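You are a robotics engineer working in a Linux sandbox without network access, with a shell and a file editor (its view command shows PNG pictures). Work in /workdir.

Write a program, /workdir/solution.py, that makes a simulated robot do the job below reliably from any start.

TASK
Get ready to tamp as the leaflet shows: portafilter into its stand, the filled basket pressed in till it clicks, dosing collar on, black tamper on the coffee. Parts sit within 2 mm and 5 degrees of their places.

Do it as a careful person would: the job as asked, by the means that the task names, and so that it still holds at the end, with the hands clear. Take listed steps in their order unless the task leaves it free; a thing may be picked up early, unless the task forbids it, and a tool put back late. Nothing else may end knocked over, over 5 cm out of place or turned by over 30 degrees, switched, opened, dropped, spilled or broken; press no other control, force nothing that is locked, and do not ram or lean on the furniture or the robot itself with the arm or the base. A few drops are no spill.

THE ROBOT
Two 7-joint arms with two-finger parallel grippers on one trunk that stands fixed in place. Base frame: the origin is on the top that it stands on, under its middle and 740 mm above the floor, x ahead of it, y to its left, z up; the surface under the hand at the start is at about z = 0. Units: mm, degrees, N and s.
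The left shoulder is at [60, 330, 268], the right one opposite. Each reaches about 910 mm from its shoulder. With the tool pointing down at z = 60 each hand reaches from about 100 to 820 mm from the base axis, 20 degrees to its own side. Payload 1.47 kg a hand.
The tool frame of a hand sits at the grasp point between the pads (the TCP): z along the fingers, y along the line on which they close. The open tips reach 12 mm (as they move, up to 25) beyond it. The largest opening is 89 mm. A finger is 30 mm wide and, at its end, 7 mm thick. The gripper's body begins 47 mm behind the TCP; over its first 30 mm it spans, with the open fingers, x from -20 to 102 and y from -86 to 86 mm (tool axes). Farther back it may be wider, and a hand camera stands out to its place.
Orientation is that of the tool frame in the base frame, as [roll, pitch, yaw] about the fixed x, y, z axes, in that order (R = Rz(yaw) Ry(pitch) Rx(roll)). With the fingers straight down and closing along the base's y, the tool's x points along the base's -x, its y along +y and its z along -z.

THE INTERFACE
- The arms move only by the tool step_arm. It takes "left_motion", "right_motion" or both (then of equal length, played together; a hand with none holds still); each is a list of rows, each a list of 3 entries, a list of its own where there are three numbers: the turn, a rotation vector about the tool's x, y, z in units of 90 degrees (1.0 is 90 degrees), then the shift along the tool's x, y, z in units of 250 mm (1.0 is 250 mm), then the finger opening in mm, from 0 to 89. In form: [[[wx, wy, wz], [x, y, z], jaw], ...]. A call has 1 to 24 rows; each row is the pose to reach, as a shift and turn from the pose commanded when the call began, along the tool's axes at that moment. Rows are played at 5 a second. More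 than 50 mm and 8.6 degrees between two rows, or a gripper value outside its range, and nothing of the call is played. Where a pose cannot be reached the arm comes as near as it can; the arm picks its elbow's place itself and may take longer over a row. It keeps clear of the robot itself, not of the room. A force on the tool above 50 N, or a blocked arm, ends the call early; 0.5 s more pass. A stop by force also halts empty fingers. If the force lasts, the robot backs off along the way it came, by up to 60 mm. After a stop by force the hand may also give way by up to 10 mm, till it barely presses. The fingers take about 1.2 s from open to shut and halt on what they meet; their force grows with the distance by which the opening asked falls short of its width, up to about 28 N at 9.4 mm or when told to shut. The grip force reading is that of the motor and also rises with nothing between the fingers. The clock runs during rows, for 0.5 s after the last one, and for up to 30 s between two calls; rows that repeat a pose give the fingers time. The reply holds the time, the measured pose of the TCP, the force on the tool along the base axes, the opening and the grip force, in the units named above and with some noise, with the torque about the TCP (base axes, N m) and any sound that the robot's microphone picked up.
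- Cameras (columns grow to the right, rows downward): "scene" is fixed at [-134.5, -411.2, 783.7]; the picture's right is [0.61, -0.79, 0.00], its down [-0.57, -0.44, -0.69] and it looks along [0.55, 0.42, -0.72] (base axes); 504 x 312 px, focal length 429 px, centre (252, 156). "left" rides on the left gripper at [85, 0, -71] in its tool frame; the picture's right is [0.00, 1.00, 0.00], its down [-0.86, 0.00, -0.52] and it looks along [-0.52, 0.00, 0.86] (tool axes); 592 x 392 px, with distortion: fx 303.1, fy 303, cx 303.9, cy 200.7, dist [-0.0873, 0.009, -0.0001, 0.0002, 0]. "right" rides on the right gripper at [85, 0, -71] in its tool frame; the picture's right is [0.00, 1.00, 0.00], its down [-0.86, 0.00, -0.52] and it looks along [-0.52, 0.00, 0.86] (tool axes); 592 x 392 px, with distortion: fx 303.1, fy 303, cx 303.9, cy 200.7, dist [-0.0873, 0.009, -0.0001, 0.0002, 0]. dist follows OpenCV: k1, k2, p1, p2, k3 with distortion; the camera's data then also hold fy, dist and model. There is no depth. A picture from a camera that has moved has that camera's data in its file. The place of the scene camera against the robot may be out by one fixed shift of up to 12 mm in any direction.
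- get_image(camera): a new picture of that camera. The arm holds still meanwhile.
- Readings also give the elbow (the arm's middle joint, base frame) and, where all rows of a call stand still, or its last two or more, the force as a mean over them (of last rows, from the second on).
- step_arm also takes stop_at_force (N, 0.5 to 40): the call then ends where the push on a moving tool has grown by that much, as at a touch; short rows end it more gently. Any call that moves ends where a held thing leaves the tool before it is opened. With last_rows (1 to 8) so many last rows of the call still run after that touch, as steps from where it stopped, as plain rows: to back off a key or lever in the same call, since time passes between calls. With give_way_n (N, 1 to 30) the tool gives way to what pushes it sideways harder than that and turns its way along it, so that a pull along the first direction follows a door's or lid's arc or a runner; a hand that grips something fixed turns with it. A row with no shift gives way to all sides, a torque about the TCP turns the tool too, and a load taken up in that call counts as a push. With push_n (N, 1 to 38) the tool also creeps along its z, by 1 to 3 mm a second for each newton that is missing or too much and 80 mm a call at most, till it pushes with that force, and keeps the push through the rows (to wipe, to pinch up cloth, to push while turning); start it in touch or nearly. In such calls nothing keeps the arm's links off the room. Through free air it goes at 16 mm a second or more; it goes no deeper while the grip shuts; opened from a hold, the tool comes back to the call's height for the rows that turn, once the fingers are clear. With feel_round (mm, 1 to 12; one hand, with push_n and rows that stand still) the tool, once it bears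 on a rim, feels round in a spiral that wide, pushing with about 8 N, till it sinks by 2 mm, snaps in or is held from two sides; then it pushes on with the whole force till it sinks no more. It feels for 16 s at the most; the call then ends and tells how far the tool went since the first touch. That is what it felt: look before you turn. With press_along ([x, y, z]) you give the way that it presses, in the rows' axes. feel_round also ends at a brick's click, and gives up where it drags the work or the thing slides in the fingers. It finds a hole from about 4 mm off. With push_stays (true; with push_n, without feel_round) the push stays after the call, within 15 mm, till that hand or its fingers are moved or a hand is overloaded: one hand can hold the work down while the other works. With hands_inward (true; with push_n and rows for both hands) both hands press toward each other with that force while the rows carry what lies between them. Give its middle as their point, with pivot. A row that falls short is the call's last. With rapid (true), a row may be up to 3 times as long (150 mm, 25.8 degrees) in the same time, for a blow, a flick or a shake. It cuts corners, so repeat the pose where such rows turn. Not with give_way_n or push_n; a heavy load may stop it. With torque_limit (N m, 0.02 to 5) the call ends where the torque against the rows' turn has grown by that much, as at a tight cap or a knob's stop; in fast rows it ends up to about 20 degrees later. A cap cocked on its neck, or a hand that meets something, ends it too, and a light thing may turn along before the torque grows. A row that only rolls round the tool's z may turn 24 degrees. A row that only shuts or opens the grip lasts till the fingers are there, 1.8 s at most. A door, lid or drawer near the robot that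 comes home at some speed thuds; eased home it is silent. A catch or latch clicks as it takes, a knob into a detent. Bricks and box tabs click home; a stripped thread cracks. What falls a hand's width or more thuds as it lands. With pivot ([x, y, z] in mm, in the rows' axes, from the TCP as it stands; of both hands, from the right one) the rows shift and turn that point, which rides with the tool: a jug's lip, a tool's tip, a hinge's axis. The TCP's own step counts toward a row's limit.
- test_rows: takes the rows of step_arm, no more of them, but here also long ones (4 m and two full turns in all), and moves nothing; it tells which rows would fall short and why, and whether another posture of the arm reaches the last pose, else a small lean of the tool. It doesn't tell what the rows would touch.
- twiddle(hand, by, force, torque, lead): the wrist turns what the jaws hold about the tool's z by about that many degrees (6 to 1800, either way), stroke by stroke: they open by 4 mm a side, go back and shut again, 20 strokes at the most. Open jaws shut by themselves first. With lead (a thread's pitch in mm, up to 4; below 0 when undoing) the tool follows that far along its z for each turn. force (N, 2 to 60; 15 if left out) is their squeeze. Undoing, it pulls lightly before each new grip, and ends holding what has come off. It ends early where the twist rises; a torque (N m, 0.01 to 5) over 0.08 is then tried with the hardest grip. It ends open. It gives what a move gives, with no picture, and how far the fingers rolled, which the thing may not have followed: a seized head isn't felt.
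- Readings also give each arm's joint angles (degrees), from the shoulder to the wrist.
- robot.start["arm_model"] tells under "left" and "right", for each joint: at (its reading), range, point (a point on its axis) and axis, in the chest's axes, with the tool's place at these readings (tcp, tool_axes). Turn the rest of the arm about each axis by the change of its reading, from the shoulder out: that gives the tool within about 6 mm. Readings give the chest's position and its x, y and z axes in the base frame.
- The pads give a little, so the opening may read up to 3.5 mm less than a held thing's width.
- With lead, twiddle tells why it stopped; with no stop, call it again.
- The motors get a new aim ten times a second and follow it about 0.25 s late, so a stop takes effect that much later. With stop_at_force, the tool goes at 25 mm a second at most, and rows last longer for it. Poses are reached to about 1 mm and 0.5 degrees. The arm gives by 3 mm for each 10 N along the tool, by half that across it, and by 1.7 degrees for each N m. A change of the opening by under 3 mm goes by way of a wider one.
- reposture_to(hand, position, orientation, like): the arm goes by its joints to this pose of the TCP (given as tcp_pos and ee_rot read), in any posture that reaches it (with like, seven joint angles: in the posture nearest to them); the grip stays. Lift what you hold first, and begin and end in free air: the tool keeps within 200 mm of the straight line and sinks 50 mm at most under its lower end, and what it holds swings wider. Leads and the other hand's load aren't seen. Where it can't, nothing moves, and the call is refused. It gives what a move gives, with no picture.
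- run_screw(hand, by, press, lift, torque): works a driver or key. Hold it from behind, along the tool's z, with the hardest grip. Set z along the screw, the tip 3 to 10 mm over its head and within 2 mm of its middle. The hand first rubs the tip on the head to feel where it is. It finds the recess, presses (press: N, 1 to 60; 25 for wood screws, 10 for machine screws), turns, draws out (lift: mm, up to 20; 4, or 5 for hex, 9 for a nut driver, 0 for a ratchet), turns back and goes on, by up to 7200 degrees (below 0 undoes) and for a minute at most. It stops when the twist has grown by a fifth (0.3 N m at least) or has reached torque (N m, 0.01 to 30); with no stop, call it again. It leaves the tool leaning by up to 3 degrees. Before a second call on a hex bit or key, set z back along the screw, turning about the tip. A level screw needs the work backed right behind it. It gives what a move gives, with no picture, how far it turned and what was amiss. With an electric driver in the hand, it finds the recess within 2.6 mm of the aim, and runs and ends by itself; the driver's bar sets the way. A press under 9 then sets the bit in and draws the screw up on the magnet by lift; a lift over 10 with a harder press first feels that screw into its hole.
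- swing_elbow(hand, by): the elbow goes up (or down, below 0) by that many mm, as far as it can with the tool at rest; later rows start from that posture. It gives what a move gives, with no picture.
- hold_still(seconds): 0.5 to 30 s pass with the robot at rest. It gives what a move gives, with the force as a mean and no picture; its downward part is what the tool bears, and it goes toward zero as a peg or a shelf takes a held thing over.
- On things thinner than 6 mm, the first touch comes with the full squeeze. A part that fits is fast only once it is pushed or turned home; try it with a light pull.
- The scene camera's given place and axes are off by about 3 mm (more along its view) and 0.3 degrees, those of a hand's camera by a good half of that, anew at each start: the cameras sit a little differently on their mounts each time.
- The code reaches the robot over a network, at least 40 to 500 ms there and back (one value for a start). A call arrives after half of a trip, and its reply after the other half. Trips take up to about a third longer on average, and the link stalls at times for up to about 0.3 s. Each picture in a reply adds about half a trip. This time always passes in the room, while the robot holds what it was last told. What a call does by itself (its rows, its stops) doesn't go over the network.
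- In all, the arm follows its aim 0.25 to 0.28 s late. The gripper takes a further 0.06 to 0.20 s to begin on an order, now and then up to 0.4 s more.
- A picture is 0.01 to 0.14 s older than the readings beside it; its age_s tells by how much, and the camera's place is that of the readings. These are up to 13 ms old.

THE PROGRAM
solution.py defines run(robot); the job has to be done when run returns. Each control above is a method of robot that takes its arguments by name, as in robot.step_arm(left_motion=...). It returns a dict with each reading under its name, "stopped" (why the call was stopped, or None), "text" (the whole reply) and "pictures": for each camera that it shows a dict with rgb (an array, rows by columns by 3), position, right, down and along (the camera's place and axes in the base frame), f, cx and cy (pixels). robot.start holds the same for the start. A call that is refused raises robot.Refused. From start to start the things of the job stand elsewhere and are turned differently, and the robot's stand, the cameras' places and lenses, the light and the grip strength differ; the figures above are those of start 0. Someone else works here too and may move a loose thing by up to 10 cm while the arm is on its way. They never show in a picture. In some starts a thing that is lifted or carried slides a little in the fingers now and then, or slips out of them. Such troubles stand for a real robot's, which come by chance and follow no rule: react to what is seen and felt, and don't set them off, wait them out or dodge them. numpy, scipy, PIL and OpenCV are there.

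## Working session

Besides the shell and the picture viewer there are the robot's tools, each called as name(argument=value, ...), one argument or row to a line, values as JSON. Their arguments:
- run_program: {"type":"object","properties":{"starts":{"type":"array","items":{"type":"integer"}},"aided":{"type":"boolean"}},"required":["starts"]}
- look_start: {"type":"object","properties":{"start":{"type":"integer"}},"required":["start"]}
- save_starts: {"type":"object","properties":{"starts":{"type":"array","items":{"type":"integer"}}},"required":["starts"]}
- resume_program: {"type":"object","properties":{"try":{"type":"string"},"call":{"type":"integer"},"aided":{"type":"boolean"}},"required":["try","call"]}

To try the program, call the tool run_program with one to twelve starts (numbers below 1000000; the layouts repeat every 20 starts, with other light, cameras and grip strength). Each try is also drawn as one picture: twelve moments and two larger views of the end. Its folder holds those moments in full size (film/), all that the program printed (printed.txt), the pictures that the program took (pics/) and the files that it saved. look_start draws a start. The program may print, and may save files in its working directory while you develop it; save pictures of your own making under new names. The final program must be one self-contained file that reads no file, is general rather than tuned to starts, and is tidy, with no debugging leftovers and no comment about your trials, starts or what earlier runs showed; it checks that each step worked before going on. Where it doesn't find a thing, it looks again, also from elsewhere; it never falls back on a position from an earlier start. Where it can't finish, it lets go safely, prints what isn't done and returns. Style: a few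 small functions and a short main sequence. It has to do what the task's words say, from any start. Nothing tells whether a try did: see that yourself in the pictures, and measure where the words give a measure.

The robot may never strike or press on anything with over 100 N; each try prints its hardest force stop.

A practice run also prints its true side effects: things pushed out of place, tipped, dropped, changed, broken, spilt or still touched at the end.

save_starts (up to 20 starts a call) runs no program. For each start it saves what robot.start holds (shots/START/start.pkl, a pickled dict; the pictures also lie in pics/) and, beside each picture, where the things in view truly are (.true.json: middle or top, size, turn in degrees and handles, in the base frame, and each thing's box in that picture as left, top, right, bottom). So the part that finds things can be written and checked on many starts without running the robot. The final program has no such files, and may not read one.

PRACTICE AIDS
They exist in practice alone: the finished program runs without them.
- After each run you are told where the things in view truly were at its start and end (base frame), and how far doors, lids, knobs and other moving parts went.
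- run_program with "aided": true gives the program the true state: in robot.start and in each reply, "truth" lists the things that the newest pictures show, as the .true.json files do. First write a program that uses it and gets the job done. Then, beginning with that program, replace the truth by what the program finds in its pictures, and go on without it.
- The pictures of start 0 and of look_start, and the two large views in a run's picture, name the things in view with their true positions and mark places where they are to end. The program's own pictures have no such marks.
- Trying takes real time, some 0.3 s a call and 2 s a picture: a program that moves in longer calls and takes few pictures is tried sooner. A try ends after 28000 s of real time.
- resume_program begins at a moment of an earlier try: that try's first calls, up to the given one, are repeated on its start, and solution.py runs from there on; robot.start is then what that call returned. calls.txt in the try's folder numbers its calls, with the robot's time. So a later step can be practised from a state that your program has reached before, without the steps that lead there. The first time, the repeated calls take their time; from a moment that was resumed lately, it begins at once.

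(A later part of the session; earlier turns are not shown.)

View /workdir/runs/024_start58/film.png

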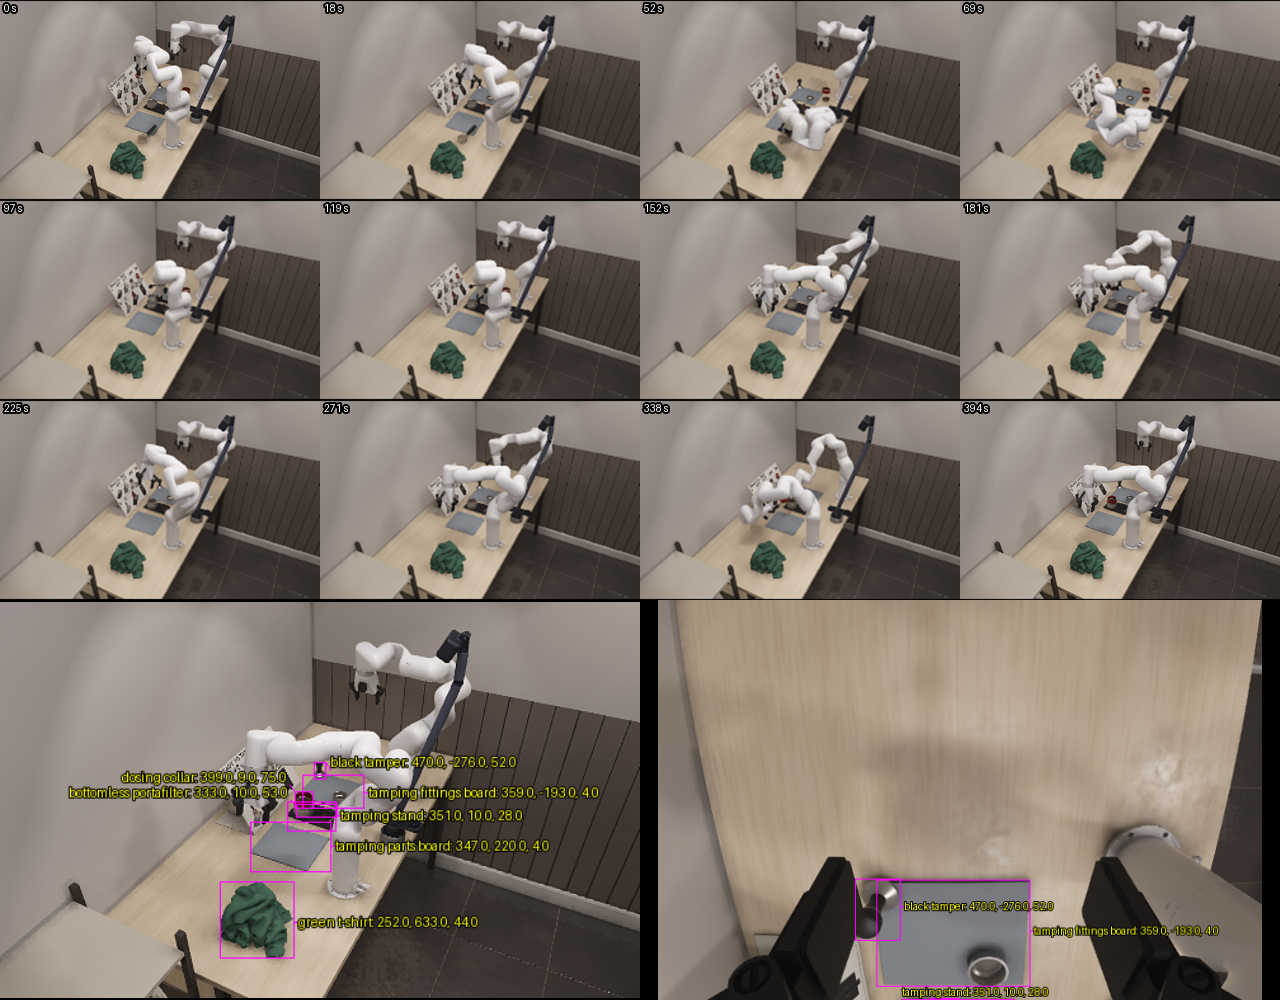

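```bash
cd /workdir && cat main.py
```

```text
"""Gets ready to tamp: portafilter into its stand, filled basket, dosing collar, tamper.

Parts are found in the hand cameras' pictures, by colour first and then by their outlines.
Each part is measured again in the hand and is set down by touch. Lengths are in mm, angles
in degrees, and a pose is a 4 x 4 matrix. A part's origin is the middle of its foot.
"""
from contextlib import suppress
from dataclasses import dataclass, replace
from itertools import product
from typing import Callable

import cv2
import numpy as np
from numpy.linalg import inv, norm
from scipy.interpolate import PchipInterpolator
from scipy.ndimage import grey_dilation
from scipy.optimize import least_squares
from scipy.spatial.transform import Rotation


class Setback(Exception):
    """A step did not work; it may be tried again."""


class Lost(Setback):
    """A part is not where it was thought to be."""

    def __init__(self, part, why='is not where it was expected'):
        super().__init__(f'the {part.name} {why}')
        self.part = part


# ---------------------------------------------------------------- geometry

def shift(x=0.0, y=0.0, z=0.0):
    pose = np.eye(4)
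    pose[:3, 3] = x, y, z
    return pose


def turn(x=0.0, y=0.0, z=0.0):
    pose = np.eye(4)
    pose[:3, :3] = Rotation.from_rotvec([x, y, z], degrees=True).as_matrix()
    return pose


def placed(pose, points):
    return np.asarray(points, float) @ pose[:3, :3].T + pose[:3, 3]


def turn_of(pose):
    return Rotation.from_matrix(pose[:3, :3]).as_rotvec(degrees=True)


def apart(pose, other):
    """The distance between two poses, and the angle."""
    change = inv(pose) @ other
    return norm(change[:3, 3]), norm(turn_of(change))


def heading(vector):
    return np.degrees(np.arctan2(vector[1], vector[0]))


def tilt(pose):
    return np.degrees(np.arccos(np.clip(pose[2, 2], -1, 1)))


def wrapped(angle):
    return (angle + 180) % 360 - 180


def hanging(yaw, lean=0.0):
    """The tool pointing down with its camera on the side `yaw`; a lean lifts the camera."""
    return turn(z=yaw) @ turn(x=180) @ turn(y=lean)


def ring(radius, z, middle=0.0, half=180.0):
    angles = np.radians(middle + np.linspace(-half, half, int(half / 3) + 1))
    return np.c_[radius * np.cos(angles), radius * np.sin(angles), np.full(len(angles), z)]


def line(start, end, pitch=4.0):
    return np.linspace(start, end, int(norm(np.subtract(end, start)) / pitch) + 2)


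def lattice(xs, ys, zs):
    return np.array(list(product(xs, ys, zs)), float)


def flanks(profile, eye):
    """The two silhouettes, seen from `eye`, of a body turned about z from (radius, z) pairs."""
    radius, z = np.array(profile, float).T
    shape = PchipInterpolator(z, radius)
    z = np.linspace(z[0], z[-1], 600)
    cosine = (shape(z) + shape(z, 1) * (eye[2] - z)) / max(norm(eye[:2]), 1.0)
    angle = np.arccos(np.where(abs(cosine) < 1, cosine, np.nan))
    side = np.c_[shape(z) * np.cos(angle), shape(z) * np.sin(angle), z]
    length = np.nancumsum(norm(np.diff(side, axis=0), axis=1))
    keep = (np.diff(length // 2, prepend=-1) > 0) | np.isnan(angle[1:])
    return [placed(turn(z=heading(eye)), side[1:][keep] * [1, sign, 1]) for sign in (1, -1)]


# ---------------------------------------------------------------- the parts

def stand_outline(eye):
    corners = np.array([[-150.5, -55, 0], [54.7, -55, 0], [54.7, 55, 0], [-150.5, 55, 0]])
    curves = [ring(43.7, 52.6, half=135), ring(38.3, 52.7, half=135)]
    for a, b in zip(corners, np.roll(corners, -1, axis=0)):
        faces_eye = np.cross(b - a, eye - a)[2] < 0
        curves.append(line(a, b, 6.0) + [0, 0, 0 if faces_eye else 11.5])
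    return curves


def portafilter_outline(eye):
    handle = shift(z=13.5) @ turn(y=-90)
    sides = flanks([(10.3, 57), (11.4, 75), (12.4, 95), (12.4, 157)], placed(inv(handle), eye))
    neck = flanks([(6.6, 39), (6.6, 54)], placed(inv(handle), eye))
    return [ring(34.4, 26), ring(31.85, 26), ring(31.2, 0, heading(-eye), 70),
            *(placed(handle, side) for side in sides + neck)]


def basket_outline(eye):
    return [ring(34.4, 23.8), ring(29.2, 23.9), ring(30, 5, heading(eye), 45)]


def collar_outline(eye):
    return [ring(36.4, 28), ring(33.4, 28), ring(38.3, 1.2, heading(eye), 70),
            ring(29.8, 6.5, heading(-eye), 70)]


def upturned_outline(eye):
    return [ring(38.3, 28), ring(29.8, 21.3, heading(eye), 110), ring(36.4, 0, heading(eye), 55),
            ring(33.4, 0, heading(-eye), 45)]


def tamper_outline(eye):
    knob = [(12.3, 17), (11.4, 37), (13.8, 52), (19.9, 65), (20.2, 70), (20.2, 79), (19, 81.7),
            (14, 85.8), (8, 88)]
    curves = [ring(28.6, 5.5, heading(eye), 130), ring(28.6, 0, heading(eye), 60),
              ring(12.3, 17, heading(eye), 80), *flanks(knob, eye)]
    for points in curves:
        sight = points - eye
        from_knob = norm(np.cross(sight, eye - [0, 0, 73]), axis=1) / norm(sight, axis=1)
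        points[(from_knob < 20) & (points[:, 2] < 60)] = np.nan
    return curves


def toppled_outline(eye):
    lying = shift(z=20.7) @ turn(y=-96.5) @ shift(z=-73)
    return [placed(lying, curve) for curve in tamper_outline(placed(inv(lying), eye))]


@dataclass(eq=False)
class Part:
    name: str
    outline: Callable      # the edges that show from an eye in the part's frame
    marks: list            # (colour, points at one height that have it)
    posts: list            # (x, radius, top) of upright cylinders that cover it
    round: bool = True
    grip: tuple = (0, 0, 0)    # the point between the pads
    angles: tuple = (range(0, 360, 15), range(-28, 17, 4), [0])    # the tool's yaw, lean, roll
    depth: float = 0.0     # how far that point lies beyond the TCP
    width: float = 0.0     # the opening that it is held with
    opening: float = 89.0  # the opening that goes round it
    rim: float = 0.0       # the height of the rim that takes the next part
    seat: float = 0.0      # the height of its foot over the foot of the part below
    catch: float = 3.0     # stopped higher than this above its seat, it stands on an edge


STAND = Part(
    'tamping stand', stand_outline, round=False, rim=52.6,
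    marks=[('black', lattice([-142, -120, -85, -62], [-45, -28, 28, 45], [11])),
           ('thing', lattice([-25, 0, 25, 47], [-47, -20, 20, 47], [11])),
           ('ground', np.r_[lattice(range(-140, 50, 30), [-68, 68], [4]),
                            lattice([-164, 68], [-40, 0, 40], [4])])],
    posts=[(0, 46, 53), (-105, 24, 56), (0, 72, 12), (-50, 60, 12), (-100, 72, 12)])
PORTAFILTER = Part(
    'portafilter', portafilter_outline, round=False,
    marks=[('black', lattice(range(-152, -60, 10), [-5, 5], [14])),
           ('ground', np.r_[lattice(range(-152, -60, 15), [-22, 22], [10]),
                            lattice([-176, -12, 0, 12], [-6, 6], [10])]),
           ('edge', ring(33, 26))],
    posts=[(0, 42, 26), *((x, 15, 26) for x in range(-150, -40, 20))],
    grip=(-72, 0, 13.5), angles=([0], range(-12, 21, 4), range(-24, 25, 6)),
    depth=14.5, width=24, opening=50, rim=26, seat=40, catch=5)
BASKET = Part(
    'filled basket', basket_outline,
    marks=[('brown', np.r_[ring(8, 17), ring(20, 17)]), ('pale', ring(38, 24))],
    posts=[(0, 35, 24)], grip=(0, 0, 23), depth=12.5, width=68, rim=24, seat=4, catch=11)
EMPTY_BASKET = Part(
    'empty basket', basket_outline,
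    marks=[('pale', ring(8, 8)), ('thing', ring(20, 8)), ('edge', ring(32, 24)),
           ('ground', ring(48, 10))],
    posts=[(0, 35, 24)])
COLLAR = Part(
    'dosing collar', collar_outline,
    marks=[('red', ring(34.5, 18)), ('ground', np.r_[ring(12, 10), ring(50, 10)])],
    posts=[(0, 39, 28)], grip=(0, 0, 23), depth=13.5, width=71, rim=28, seat=17)
UPTURNED = replace(COLLAR, name='upturned collar', outline=upturned_outline, width=76)
TAMPER = Part(
    'tamper', tamper_outline,
    marks=[('black', np.r_[ring(6, 76), ring(15, 76)]), ('pale', ring(28, 76)),
           ('ground', ring(48, 4))],
    posts=[(0, 29, 14), (0, 24, 88)], grip=(0, 0, 73), depth=11, width=40, opening=66,
    rim=88, seat=-5, catch=7)
TOPPLED = Part(
    'toppled tamper', toppled_outline, round=False,
    marks=[('black', np.r_[lattice([-8, 0, 8], [-11, 0, 11], [21]),
                           lattice([20, 30, 40], [-4, 4], [21])]),
           ('ground', np.r_[lattice([-20, 0, 20, 35], [-34, 34], [12]),
                            lattice([-34, 104], [-12, 0, 12], [12])]),
           ('edge', lattice([70], range(-24, 25, 8), [29]))],
    posts=[(0, 21, 41), (50, 35, 58)], grip=(0, 0, 20.7),
    angles=([0, 180], range(-24, 25, 6), range(-18, 19, 6)), depth=12, width=40, opening=66)
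STACK = [STAND, PORTAFILTER, BASKET, COLLAR, TAMPER]


def forms(part):
    """The part itself, and how else it may lie after a fall."""
    return next((pair for pair in ([COLLAR, UPTURNED], [TAMPER, TOPPLED]) if part in pair), [part])


# ---------------------------------------------------------------- seeing

CELL = 4.0
TABLE = np.stack(np.meshgrid(np.arange(-60, 600, CELL), np.arange(-700, 700, CELL), [4.0],
                             indexing='ij'), -1)[:, :, 0]
ACROSS = np.arange(-32, 32.1, 0.5)    # pixels searched across each edge
GOOD_FIT = 0.34                       # the share of an outline that must lie on edges
SLANTS = [turn(), *(turn(z=yaw) @ turn(x=12) @ turn(z=-yaw) for yaw in range(0, 360, 72))]


def ramp(values, zero, one):
    return np.clip((values - zero) / (one - zero), 0, 1)


class View:
    """A hand camera's picture, with colours relative to those of the table."""

    def __init__(self, picture, origin, table_colour):
        self.picture, self.origin = picture, origin
        self.axes = np.array([picture['right'], picture['down'], picture['along']])
        rgb = cv2.GaussianBlur(picture['rgb'].astype(np.float32), (0, 0), 0.8) + 2
        rgb = rgb / table_colour.astype(np.float32)
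        self.slopes = [cv2.Sobel(rgb, -1, *order) / 8 for order in ((1, 0), (0, 1))]
        self.clear = np.ones(rgb.shape[:2], np.float32)
        light, redness = rgb.mean(2), rgb[..., 0] / rgb[..., 1]
        pale, red = ramp(light, 0.44, 0.58), ramp(redness, 1.45, 1.8)
        warm, grey = ramp(redness, 1.1, 1.25), ramp(abs(redness - 0.945), 0.04, 0.02)
        ground = pale * (1 - grey) * (1 - warm)
        self.colours = {
            'pale': pale, 'red': cv2.dilate(red, np.ones((2, 2))),
            'black': (1 - pale) * (1 - warm), 'brown': (1 - pale) * warm * (1 - red),
            'grey': pale * grey, 'ground': ground, 'thing': 1 - ground,
            'edge': cv2.dilate(ramp(norm(np.dstack(self.slopes), axis=2), 0.03, 0.12),
                               np.ones((3, 3)))}

    def pixels(self, points):
        ray = (points - self.origin) @ self.axes.T
        flat = ray[..., :2] / np.maximum(ray[..., 2:], 1.0)
        k1, k2 = self.picture['dist'][:2]
        square = np.minimum((flat ** 2).sum(-1, keepdims=True), 2.5)
        flat = flat * (1 + k1 * square + k2 * square ** 2)
        lens = self.picture
        return flat * [lens['f'], lens['fy']] + [lens['cx'], lens['cy']]

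    @staticmethod
    def sample(image, pixels):
        return cv2.remap(image, pixels.astype(np.float32), None, cv2.INTER_LINEAR)

    def hide(self, points):
        """Leaves out of all searches what lies behind the hull of these points."""
        cv2.fillConvexPoly(self.clear, cv2.convexHull(self.pixels(points).astype(np.int32)), 0)

    def edges_near(self, segments):
        """For each segment, the edges along its normal: their strengths, and that normal."""
        ends = self.pixels(segments)
        along = ends[:, 1] - ends[:, 0]
        along /= norm(along, axis=1, keepdims=True) + 1e-9
        normal = along[:, ::-1] * [1, -1]
        path = ends.mean(1)[:, None] + ACROSS[:, None] * normal[:, None]
        slope = np.stack([self.sample(image, path) for image in self.slopes], -1)
        across, aslant = (norm(np.einsum('nscd,nd->nsc', slope, way), axis=2)
                          for way in (normal, along))
        peak = (across >= np.roll(across, 1, 1)) & (across > np.roll(across, -1, 1))
        contrast = np.maximum(across - aslant - 0.005, 0) * peak * self.sample(self.clear, path)
        return contrast / (contrast + 0.02), normal


def evidence(view, outline, pose_of, step):
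    """The edges near an outline, and how far each change of its pose moves it toward them."""
    curves = outline(placed(inv(pose_of(step)), view.origin))
    segments = np.concatenate([np.stack([c[:-1], c[1:]], 1) for c in curves])
    segments = segments[np.isfinite(segments).all((1, 2))]
    strength, normal = view.edges_near(placed(pose_of(step), segments))
    here, *moved = (view.pixels(placed(pose_of(step + change), segments.mean(1)))
                    for change in np.r_[np.zeros((1, 6)), 0.1 * np.eye(6)])
    rates = np.stack([10 * ((there - here) * normal).sum(1) for there in moved], 1)
    seen = view.sample(view.clear, here[None])[0] > 0.99
    return strength[seen], rates[seen], seen


def fit(views, outline, guess, spread, pivot=(0, 0, 0)):
    """The pose near `guess` that lays an outline on edges, and the share of it that does.

    `spread` is the doubt about x, y, z and the turns about them. The search samples poses,
    keeps the best ones and narrows in on them while it sharpens the edges.
    """
    centre, spread = placed(guess, pivot), np.array(spread, float) + 1e-3

    def pose_of(step):
        return shift(*centre + step[:3]) @ turn(*step[3:]) @ shift(*-centre) @ guess

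    random = np.random.default_rng(0)
    step, doubt = np.zeros(6), np.diag(spread ** 2)
    for blur in (3.0, 2.0, 1.4, 1.0, 0.8, 0.8):
        found = [evidence(view, outline, pose_of, step) for view in views]
        strength, rates, seen = (np.concatenate(each) for each in zip(*found))
        if seen.mean() < 0.3:
            return guess, 0.0
        bell = -0.5 * (ACROSS[None, abs(ACROSS) <= 3 * blur] / blur) ** 2
        reward = np.exp(grey_dilation(np.log(strength + 1e-6), structure=bell))
        start, rows = step, np.arange(len(reward))
        for _ in range(3):
            steps = random.multivariate_normal(step, doubt, 1500)
            columns = np.rint(2 * ((steps - start) @ rates.T - ACROSS[0])).astype(int)
            support = reward[rows, np.clip(columns, 0, len(ACROSS) - 1)].mean(1)
            best = np.argsort(0.004 * ((steps / spread) ** 2).sum(1) - support)[:75]
            doubt = (steps[best] - step).T @ (steps[best] - step) / len(best) + 0.05 * doubt
            step = steps[best].mean(0)
    return pose_of(step), support[best].mean() * min(1.0, seen.mean() / 0.6)


def measure(views, part, guess, lateral=3.0, height=3.0, slant=4.0):
    spread = [lateral, lateral, height, slant, slant, 0 if part.round else 0.7 * lateral]
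    return fit(views, part.outline, guess, spread, part.grip if part.width else (-45, 0, 20))


def colour_shares(view, part, pose):
    """For each of the part's marks, the share of its points in view that have its colour."""
< truncated lines 343-571 >
...ion(self, x, y, z, yaw, lean):
        """A pose that is given for the left arm and mirrored for the right one."""
        return shift(x, self.sign * y, z) @ hanging(self.sign * yaw, lean)

    def withdraw(self):
        """Rises clear of all things and goes to rest at its own side."""
        if self.told[2, 3] < 225:
            self.rise(230 - self.told[2, 3])
        if self.load is None and self.jaw < OPEN:
            self.set_jaw(OPEN)
        if not np.allclose(self.told, self.station(*REST)):
            self.travel(self.station(*REST))


# ---------------------------------------------------------------- finding and choosing

LOOKOUTS = [(310, 255, 390, 90, 19), (300, 380, 380, 90, 28), (260, 130, 350, 60, 15),
            (390, 300, 350, 120, 15)]
FENCE = (440, 580)    # ahead of it the leaflet leans, to the sides there may be walls
FIXED_POSTS = [(60, 330, 50, 300), (60, -330, 50, 300), (60, 330, 66, 14), (60, -330, 66, 14),
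               (0, 0, 55, 300), (0, 0, 5000, 8)]


def lying_as(part, scene):
    return next((form for form in forms(part) if form in scene), None)


def survey(arms, scene, part, first):
    """Looks over the table with both hands, from place after place, till all is found."""
    step = STACK.index(part)
    loose = [EMPTY_BASKET, *forms(part), *STACK[step + 1:]]
    for arm in arms:
        arm.withdraw()
    for lookout in LOOKOUTS[first:] + LOOKOUTS[:first]:
        views = []
        for arm in arms:
            arm.travel(arm.station(*lookout))
            views.append(arm.look())
            arm.withdraw()
        found = search(views, [STAND, *loose])
        scene.update({each: found[each] for each in loose if each in found})
        if STAND in found and STAND not in scene:
            scene[STAND] = found[STAND]
            for each in STACK[1:step]:
                scene[each] = seat_of(each, scene)
        if all(lying_as(each, scene) for each in STACK):
            return
    for each in (STAND, part):
        if not lying_as(each, scene):
            raise Lost(each, 'is nowhere to be seen')


def seat_of(part, scene):
    below = scene[STACK[STACK.index(part) - 1]]
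    return shift(*below[:3, 3] + [0, 0, part.seat]) @ turn(z=heading(below[:, 0]))


def hand_points(opening):
    inner, tip = opening / 2, tip_reach(opening)
    finger = np.r_[lattice([-15, 0, 15], [inner + 7], [tip, tip - 18]),
                   lattice([-18, 18], [inner + 24], [tip - 36]),
                   lattice([-20, 20], [inner + 42], [-47])]
    camera = lattice([40, 70, 102], [-48, -24, 0, 24, 48], [-47, -77])
    return np.r_[finger, finger * [1, -1, 1], camera]


def awkwardness(arm, tool, part, scene):
    """The cost of a tool pose: nearness to things, a cramped arm and a lean all count."""
    posts = np.array(FIXED_POSTS + [
        (*placed(pose, [x, 0, top])[:2], radius, pose[2, 3] + top)
        for other, pose in scene.items() if other is not part for x, radius, top in other.posts])
    points = placed(tool, hand_points(part.opening))
    gaps = np.maximum(norm(points[:, None, :2] - posts[:, :2], axis=2) - posts[:, 2],
                      points[:, None, 2] - posts[:, 3]).min(0)
    fence = np.maximum(FENCE, abs(tool[:2, 3]) + 25) + points[:, 2:] * [0.5, 0]
    gaps = np.append(gaps, (fence - abs(points[:, :2])).min(0))
    _, distance, roll = arm.bearing(tool)
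    return ((np.maximum(14 - gaps, 0) ** 2).sum()
            + max(204 - distance, 0) ** 2 + max(225 - distance, 0) + 3 * max(abs(roll) - 130, 0)
            + 3 * tilt(tool @ turn(x=180)) + 0.1 * norm(turn_of(inv(arm.pose) @ tool)))


def choose_grasp(arm, part, scene, failed):
    """The handiest tool pose on the part, in the part's frame; unlike those that failed."""
    def cost(grasp):
        tool = scene[part] @ grasp
        alike = sum(max(0, 30 - norm(turn_of(inv(other) @ tool))) for other in failed)
        return awkwardness(arm, tool, part, scene) + 10 * alike

    return min((shift(*part.grip) @ hanging(yaw, lean) @ turn(x=roll) @ shift(z=-part.depth)
                for yaw, lean, roll in product(*part.angles)), key=cost)


# ---------------------------------------------------------------- picking up

CARRY_HEIGHT = 115.0
MEETING_POINT = (380, 150, 200)


def hover_over(arm, part, scene, failed):
    """Brings the hand over the part, wherever it now is; returns the grasp and the view."""
    for _ in range(6):
        grasp = choose_grasp(arm, part, scene, failed)
        expected = scene[part]
        try:
            arm.travel(shift(z=125) @ expected @ grasp)
        except Setback:
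            failed.append(expected @ grasp)
            continue
        view = arm.look()
        del scene[part]
        scene.update(search([view], forms(part), expected)
                     or search([view], [EMPTY_BASKET, *forms(part)]))
        if part not in scene:
            raise Lost(part)
        distance, angle = apart(expected, scene[part])
        if distance < 15 and angle < 6:
            if arm.reaches(scene[part] @ grasp):
                return grasp, view
            failed.append(scene[part] @ grasp)
    raise Setback(f'no way to get at the {part.name}')


def check_hold(arm):
    """Measures how the load lies in the hand now; returns the view, with the load hidden."""
    part, view = arm.load, arm.look()
    pose, support = measure([view], part, arm.pose @ arm.in_hand, 2.5, 3, 4)
    if support < GOOD_FIT:
        raise Setback(f'cannot see how the {part.name} lies in the hand')
    arm.in_hand = inv(arm.pose) @ pose
    for x, radius, top in part.posts:
        view.hide(placed(pose @ shift(x), np.r_[ring(radius, 0), ring(radius, top)]))
    return view


def reach_round(arm, part, scene, failed):
    """Brings the open fingers down on both sides of the part."""
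    def descend(tool):
        touched = arm.glide(tool, touch=4.5)
        if apart(arm.pose, tool)[0] > 6:
            failed.append(tool)
            raise Setback(f'the fingers do not get round the {part.name}')
        if touched:
            arm.rise(3)

    grasp, far_view = hover_over(arm, part, scene, failed)
    arm.jaw = part.opening
    descend(scene[part] @ grasp @ shift(z=-38))
    near_view = arm.look()
    if measure([near_view], part, scene[part], 2, 2, 2)[1] < GOOD_FIT:
        raise Lost(part)
    scene[part], _ = measure([far_view, near_view], part, scene[part], 2, 2, 3)
    descend(scene[part] @ grasp)


def grip(arm, part, pose):
    arm.set_jaw(0)
    arm.load, arm.in_hand, arm.clicked = part, inv(arm.pose) @ pose, False
    arm.mind_load()


def lift(arm):
    """Raises the load till it passes over all things on the table."""
    arm.rise(max(0.0, CARRY_HEIGHT - (arm.pose @ arm.in_hand)[2, 3]))


def let_go(arm):
    if arm.load:
        arm.load = None
        arm.set_jaw(min(OPEN, arm.width + 22))
    arm.glide(arm.told @ shift(z=-45))
    arm.set_jaw(OPEN)


def pick(arm, part, scene, failed):
    reach_round(arm, part, scene, failed)
    arm.taken_from = scene[part]
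    grip(arm, part, scene[part])
    check_hold(arm)
    lift(arm)
    check_hold(arm)


def stand_up(arm, scene, failed):
    """Swings the toppled tamper up about the edge of its foot, the knob loose in the fingers."""
    reach_round(arm, TOPPLED, scene, failed)
    lying, start = scene.pop(TOPPLED), arm.told
    hinge, knob = lying @ shift(x=68), placed(lying, TOPPLED.grip)
    arm.set_jaw(TOPPLED.width - 3)
    for angle in range(15, 91, 15):
        way = placed(hinge @ turn(y=angle) @ inv(hinge), knob) - knob
        if arm.glide(shift(*way) @ start, touch=10):
            break
    arm.set_jaw(OPEN)
    arm.rise(120)
    scene[TAMPER] = shift(*placed(hinge, [29, 0, 0]))


def turn_over(giver, taker, scene, failed):
    """Passes the upturned collar to the other hand, which thus gets it by its top."""
    pick(giver, UPTURNED, scene, failed)
    giver.travel(shift(*MEETING_POINT) @ hanging(0) @ turn(x=-90 * giver.sign))
    check_hold(giver)
    collar = giver.pose @ giver.in_hand @ shift(z=COLLAR.rim) @ turn(x=180)
    tool = collar @ shift(*COLLAR.grip) @ hanging(heading(-collar[2])) @ shift(z=-COLLAR.depth)
    taker.travel(tool @ shift(z=-70))
    if taker.glide(tool, touch=5):
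        raise Setback('the hands do not meet right')
    taker.taken_from = scene[COLLAR] = scene.pop(UPTURNED)
    grip(taker, COLLAR, collar)
    let_go(giver)
    giver.withdraw()
    check_hold(taker)


def fetch(arms, part, scene, failed):
    """Gets the part into a hand, the right way up; returns that arm."""
    for arm in arms:
        arm.withdraw()
    form = lying_as(part, scene)
    arm, other = arms if scene[form][1, 3] > 0 else arms[::-1]
    if form is UPTURNED:
        turn_over(arm, other, scene, failed)
        return other
    if form is TOPPLED:
        stand_up(arm, scene, failed)
    pick(arm, part, scene, failed)
    return arm


# ---------------------------------------------------------------- setting down

NUDGES = [(0, 0), *(placed(turn(z=angle), [radius, 0, 0])[:2] for radius in (1.1, 2.1)
                    for angle in (0, 120, 240, 60, 180, 300))]


def aim(arm, part, scene):
    """Looks at the seat past the held part; returns the pose it is to get, and the view."""
    below, seat = STACK[STACK.index(part) - 1], seat_of(part, scene)
    spin = min((turn(z=yaw) for yaw in (range(0, 360, 15) if part.round else [0])),
               key=lambda spin: awkwardness(arm, seat @ spin @ inv(arm.in_hand), part,
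                                            {k: v for k, v in scene.items() if k not in STACK}))
    tool = seat @ spin @ inv(arm.in_hand)
    side = np.sign(tool[1, 1]) * -arm.sign
    sight = [55, 0, arm.in_hand[2, 3] + 68] if part.round else [20, 180 * side, 165]
    arm.travel(shift(*placed(scene[below], [0, 0, below.rim]) - placed(tool, sight)) @ tool)
    view = check_hold(arm)
    pose, support = measure([view], below, scene[below], 4, 1, 0)
    if support < GOOD_FIT:
        raise Lost(STAND)
    scene[below] = pose
    return seat_of(part, scene) @ spin, view


def lower(arm, part, seat):
    """Lowers the held part into its seat; where it catches on an edge, tries beside it."""
    def tool_for(pose, height):
        return shift(z=height) @ pose @ inv(arm.in_hand)

    def height():
        return (arm.pose @ arm.in_hand)[2, 3] - seat[2, 3]

    entry = STACK[STACK.index(part) - 1].rim - part.seat + 7
    arm.glide(tool_for(seat, entry + 25), touch=6)
    arm.glide(tool_for(seat, entry), touch=6)
    for nudge in NUDGES:
        check_hold(arm)
        arm.glide(tool_for(shift(*nudge) @ seat, entry), touch=6)
        if not arm.glide(tool_for(shift(*nudge) @ seat, -5), touch=2.5, pace=1.2):
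            raise Lost(STAND)
        if part is TAMPER and part.catch < height() < 22:
            arm.feel_in()
        if height() < part.catch:
            arm.glide(shift(z=-5 - height()) @ arm.told, touch=4, pace=1.2)
            check_hold(arm)
            if height() < part.catch and tilt(arm.pose @ arm.in_hand) < 5:
                return
        arm.rise(entry - min(0.0, height()) - (arm.told @ arm.in_hand)[2, 3] + seat[2, 3])
    raise Setback(f'the {part.name} does not go home')


def centre(arm, scene, far_view):
    """Slides the seated portafilter to the middle of the play that its stand leaves it."""
    for _ in range(3):
        stand, support = measure([far_view, check_hold(arm)], STAND, scene[STAND], 1.5, 1, 0)
        error = (stand - arm.pose @ arm.in_hand)[:2, 3]
        if support < GOOD_FIT or not 0.7 < norm(error) < 3.5:
            return
        arm.glide(shift(*error) @ arm.told, touch=4)


def inspect(arm, part, scene, seat):
    """Checks that the part, let go, sits in its seat."""
    view = arm.look()
    pose, support = measure([view], part, seat, 2.5, 3, 3)
    if support < GOOD_FIT or colour_shares(view, part, pose)[0] < 0.5:
        raise Lost(part, 'is not in its place')
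    scene[part] = pose
    if apart(pose, seat)[0] > 4.5 or tilt(pose) > 6:
        raise Setback(f'the {part.name} does not sit right')
    scene[part] = shift(*pose[:2, 3], seat[2, 3]) @ turn(z=heading(pose[:, 0]))


def press_till_click(arm, scene):
    """Presses on the basket's rim with both fingertips."""
    opening = 57
    on_rim = (shift(*placed(scene[BASKET], [0, 0, BASKET.rim + tip_reach(opening)]))
              @ hanging(heading(arm.pose[:, 0])))
    arm.jaw = opening
    for force in (4, 8, 14):
        if arm.clicked:
            break
        arm.glide(shift(z=15) @ on_rim)
        arm.glide(shift(z=-6) @ on_rim, touch=force)
    arm.glide(shift(z=30) @ on_rim)
    arm.set_jaw(OPEN)
    if not arm.clicked:
        raise Setback('the basket did not click')


def put(arm, part, scene):
    seat, view = aim(arm, part, scene)
    try:
        lower(arm, part, seat)
        if part is PORTAFILTER:
            centre(arm, scene, view)
    except Lost:
        if arm.load:    # else it has slipped, and may have dropped into its seat
            raise
    let_go(arm)
    if part is BASKET:
        inspect(arm, part, scene, seat)
        press_till_click(arm, scene)
    inspect(arm, part, scene, seat)


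def put_back(arm):
    """Sets the load down where it was taken."""
    tool = arm.taken_from @ inv(arm.in_hand)
    if apart(arm.told, tool)[0] > 10:
        lift(arm)
        arm.travel(shift(z=CARRY_HEIGHT) @ tool)
        arm.glide(shift(z=-2) @ tool, touch=3)
    let_go(arm)


# ---------------------------------------------------------------- the job

def install(arms, part, scene):
    """Puts one part in its place, with fresh tries after a setback; returns whether it is there."""
    scene.pop(part, None)
    failed = []    # tool poses that did not lead to success
    for attempt in range(12):
        try:
            for arm in (arm for arm in arms if arm.load):
                failed.append(arm.taken_from @ inv(arm.in_hand))
                put_back(arm)
            if STAND not in scene or not lying_as(part, scene):
                survey(arms, scene, part, attempt // 2 % len(LOOKOUTS))
            put(fetch(arms, part, scene, failed), part, scene)
            return True
        except Setback as setback:
            print(f'{part.name}: {setback}')
            if isinstance(setback, Lost):
                scene.pop(setback.part, None)
    return False


def run(robot):
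    arms, scene, to_do = [Arm(robot, 'left'), Arm(robot, 'right')], {}, STACK[1:]
    with suppress(Setback, robot.Refused):
        for arm in arms:
            arm.withdraw()
            arm.calibrate()
        while to_do and install(arms, to_do[0], scene):
            to_do.pop(0)
    for arm in arms:
        with suppress(Setback, robot.Refused):
            if arm.load:
                put_back(arm)
        with suppress(Setback, robot.Refused):
            arm.withdraw()
    print('Not done: ' + ', '.join(part.name for part in to_do) if to_do else 'Ready to tamp.')
```

```bash
cd /workdir && cat dev/build.sh dev/hooks.py dev/sum.py dev/acc.py dev/short.sh dev/last.py; ls runs | tail -20
```

```text
#!/bin/sh
cd /workdir; cat main.py dev/hooks.py > solution.py; python3 -c "import solution" && rm -f log.txt


# ======== development harness ========
import pickle as _pk, time as _time, traceback as _tb, sys as _sys
_LOG = open('log.txt', 'w'); _REC = []; _ST = dict(truth=[], n=0, pics=0)
np.set_printoptions(precision=1, suppress=True, linewidth=200)
_NAMES = {'tamping stand': (STAND, 47.7, 28), 'bottomless portafilter': (PORTAFILTER, 65, 13), 'filled coffee basket': (BASKET, 0, 12), 'empty filter basket': (EMPTY_BASKET, 0, 12), 'dosing collar': (COLLAR, 0, 14), 'black tamper': (TAMPER, 0, 44)}
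def _log(*a): print(*a, file=_LOG, flush=True)
def _err(part, pose, truth):
    for t in truth:
        if t['name'] in _NAMES and _NAMES[t['name']][0] is part:
            _, off, h = _NAMES[t['name']]
            return np.r_[placed(pose, [-off, 0, h]) - t['centre'], 0 if part.round else wrapped(heading(pose[:, 0]) - t['yaw'] - 90), tilt(pose) - t['tilt']]
class _Robot:
    def __init__(s, r):
        s._r, s._t = r, _time.time() + 1500; s.start, s.Refused = r.start, r.Refused
    def __getattr__(s, name):
        def call(**kw):
            _ST['n'] += 1
            if _ST['n'] > 900 or _time.time() > s._t: raise SystemExit('GUARD')
            who = [f.name for f in _tb.extract_stack()[:-1] if f.filename == __file__ and f.name not in ('run', '_run', 'install', '<module>')][-4:]
            try: r = getattr(s._r, name)(**kw)
            except s.Refused as e:
                _log(_ST['n'], name, 'REFUSED', str(e)[:150], np.round(kw.get('position', 0)), np.round(kw.get('like', 0))); raise
            if 'truth' in r and name == 'get_image': _ST['truth'] = r['truth']
            side = kw.get('hand') or ('left' if 'left_motion' in kw else 'right' if 'right_motion' in kw else None)
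            extra = [l[:160] for l in r['text'].split('\n') if not l.startswith(('stopped in', 'left_', 'right_', 'chest', 'clock', 'truth', 'left joints', 'right joints'))]
            if name == 'test_rows': _log(_ST['n'], 'test_rows', r['text'][:200])
            elif side: _log(_ST['n'], r['clock'], '.'.join(who), side[0], r[side + '_tcp_pos'], r[side + '_ee_rot'], 'F', r[side + '_force'], 'w', r[side + '_grip_width'], 'J', np.round(r[side + '_joint angles']).astype(int).tolist() if name == 'reposture_to' else '', (r['stopped'] or '')[:70], extra or '')
            elif name == 'hold_still' and extra: _log(_ST['n'], extra)
            return r
        return call
_look0, _measure0, _search0, _cal0 = Arm.look, measure, search, Arm.calibrate
def _look(self):
    v = _look0(self); v.id = len(_REC); v.truth = _ST['truth']
    _REC.append(dict(picture=v.picture, origin=v.origin, white=self.table_colour, pose=self.pose, width=self.width, side=self.side, truth=v.truth, clear=v.clear.astype(np.uint8), who=_sys._getframe(1).f_code.co_name, fits=[], call=_ST['n']))
    return v
def _note_fit(views, part, guess, pose, sup, who):
    v = views[-1]; _REC[v.id]['clear'] = v.clear.astype(np.uint8)
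    _REC[v.id]['fits'].append(dict(part=part.name, guess=guess, pose=pose, sup=sup, who=who, views=[x.id for x in views]))
    _log('   FIT', who, [x.id for x in views], part.name, f'{sup:.2f}', pose[:3, 3], f'tilt {tilt(pose):.1f}', 'moved', np.round(apart(pose, guess), 1), 'ERR', _err(part, pose, v.truth))
def _caller(): return [f.name for f in _tb.extract_stack()[:-2] if not f.name.startswith('<')][-1]
def measure(views, part, guess, *a, **k):
    pose, sup = _measure0(views, part, guess, *a, **k); who = _caller()
    if who not in ('search', 'recognise'): _note_fit(views, part, guess, pose, sup, who)
    return pose, sup
_recognise0 = recognise
def recognise(view, part, guess):
    pose, sup = _recognise0(view, part, guess); who = _caller()
    if 'hover_over' in [f.name for f in _tb.extract_stack()] and sup: who = 'hover_over'
    if who != 'search': _note_fit([view], part, guess, pose, sup, who)
    return pose, sup
def search(views, parts, guess=None):
    found = _search0(views, parts, guess); truth = [t for v in views for t in v.truth]
    for part in parts if guess is None else []:
        pose = found.get(part)
        _log('   SEARCH', [x.id for x in views], part.name, *([None] if pose is None else (pose[:3, 3], 'ERR', _err(part, pose, truth))))
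    return found
def _cal(self):
    _cal0(self); _log('   CAL', self.side, self.mount, self.table_colour)
Arm.look, Arm.calibrate = _look, _cal
_run, _print = run, print
def print(*a, **k):
    _print(*a, **k)
    if 'file' not in k: _print('!!!', *a, file=_LOG, flush=True)
def run(robot):
    try: _run(_Robot(robot))
    finally: _pk.dump(_REC, open('rec.pkl', 'wb'))
import sys,glob,re
for run in sorted(r for a in sys.argv[1:] for r in glob.glob('runs/'+a)):
    L=open(run+'/log.txt').read().split('\n')
    tries={}
    for l in L:
        m=re.match(r'   FIT check_hold \[\d+\] (.*?) 0',l)
        if m: tries[m[1][:4]]=tries.get(m[1][:4],0)+1
    touches=[l.split()[0]+':'+l.split()[2] for l in L if 'force on the tool' in l and not re.search('lower|press_till',l)]
    print(run[5:],'calls',[l.split()[:2] for l in L if re.match(r'\d+ \d',l)][-1],'holds',list(tries.values()),'feel',sum('feel_in' in l for l in L),'touch',touches,[l[4:] for l in L if l.startswith('!!!') and 'Ready' not in l], 'OK' if any('Ready' in l for l in L) else 'FAIL')
import sys; sys.path.insert(0,'dev')
from rec import *
for run in sorted(r[5:] for a in sys.argv[1:] for r in glob.glob('runs/'+a)):
    R=load(run); T={}
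    for r in R:
        for t in r['truth']: T[t['name']]=t
    s=T['tamping stand']; F=shift(*s['centre'][:2])@turn(z=s['yaw']+90)@shift(47.7)
    p=T['bottomless portafilter']; P=shift(*p['centre'][:2])@turn(z=p['yaw']+90)
    out=f"{run[-7:]} pf mid {placed(inv(F),P[:3,3])[:2]+[65,0]} head {placed(inv(F),(P@shift(65))[:3,3])[:2]} yaw {wrapped(p['yaw']-s['yaw']):.0f} tilt {p['tilt']}"
    for n in ('filled coffee basket','dosing collar','black tamper'):
        out+=f" | {placed(inv(F),T[n]['centre'])[:2]} z{T[n]['centre'][2]:.0f} t{T[n]['tilt']}"
    print(out)
#!/bin/sh
grep -v -E "survey\.|withdraw|CAL|test_rows" runs/$1/log.txt | sed -e 's/ J  */ /; s/stopped in row \([0-9]*\) ([a-z]* hand): the/STOP\1/; s/force on the tool changed.*muc.\? /touch /; s/\.glide//; s/, /,/g; s/pick.reach_round.//'
import sys,glob,cv2,numpy as np
ims=[]
for run in sorted(r for a in sys.argv[1:] for r in glob.glob('runs/'+a)):
    p=sorted(glob.glob(run+'/pics/*.png'))[-1]
    im=cv2.imread(p)[60:392,120:480].copy()
    cv2.putText(im,run.split('start')[1],(5,25),0,0.9,(0,255,255),2); ims.append(cv2.resize(im,None,fx=.7,fy=.7,interpolation=cv2.INTER_AREA))
while len(ims)%5: ims.append(np.zeros_like(ims[0]))
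cv2.imwrite('pics/a.png',np.vstack([np.hstack(ims[i:i+5]) for i in range(0,len(ims),5)]))
021_start50
021_start51
021_start52
021_start53
021_start54
021_start55
022_start22
023_start56
023_start57
023_start58
023_start59
023_start60
023_start61
023_start62
023_start63
023_start64
023_start65
023_start66
023_start67
024_start58
```

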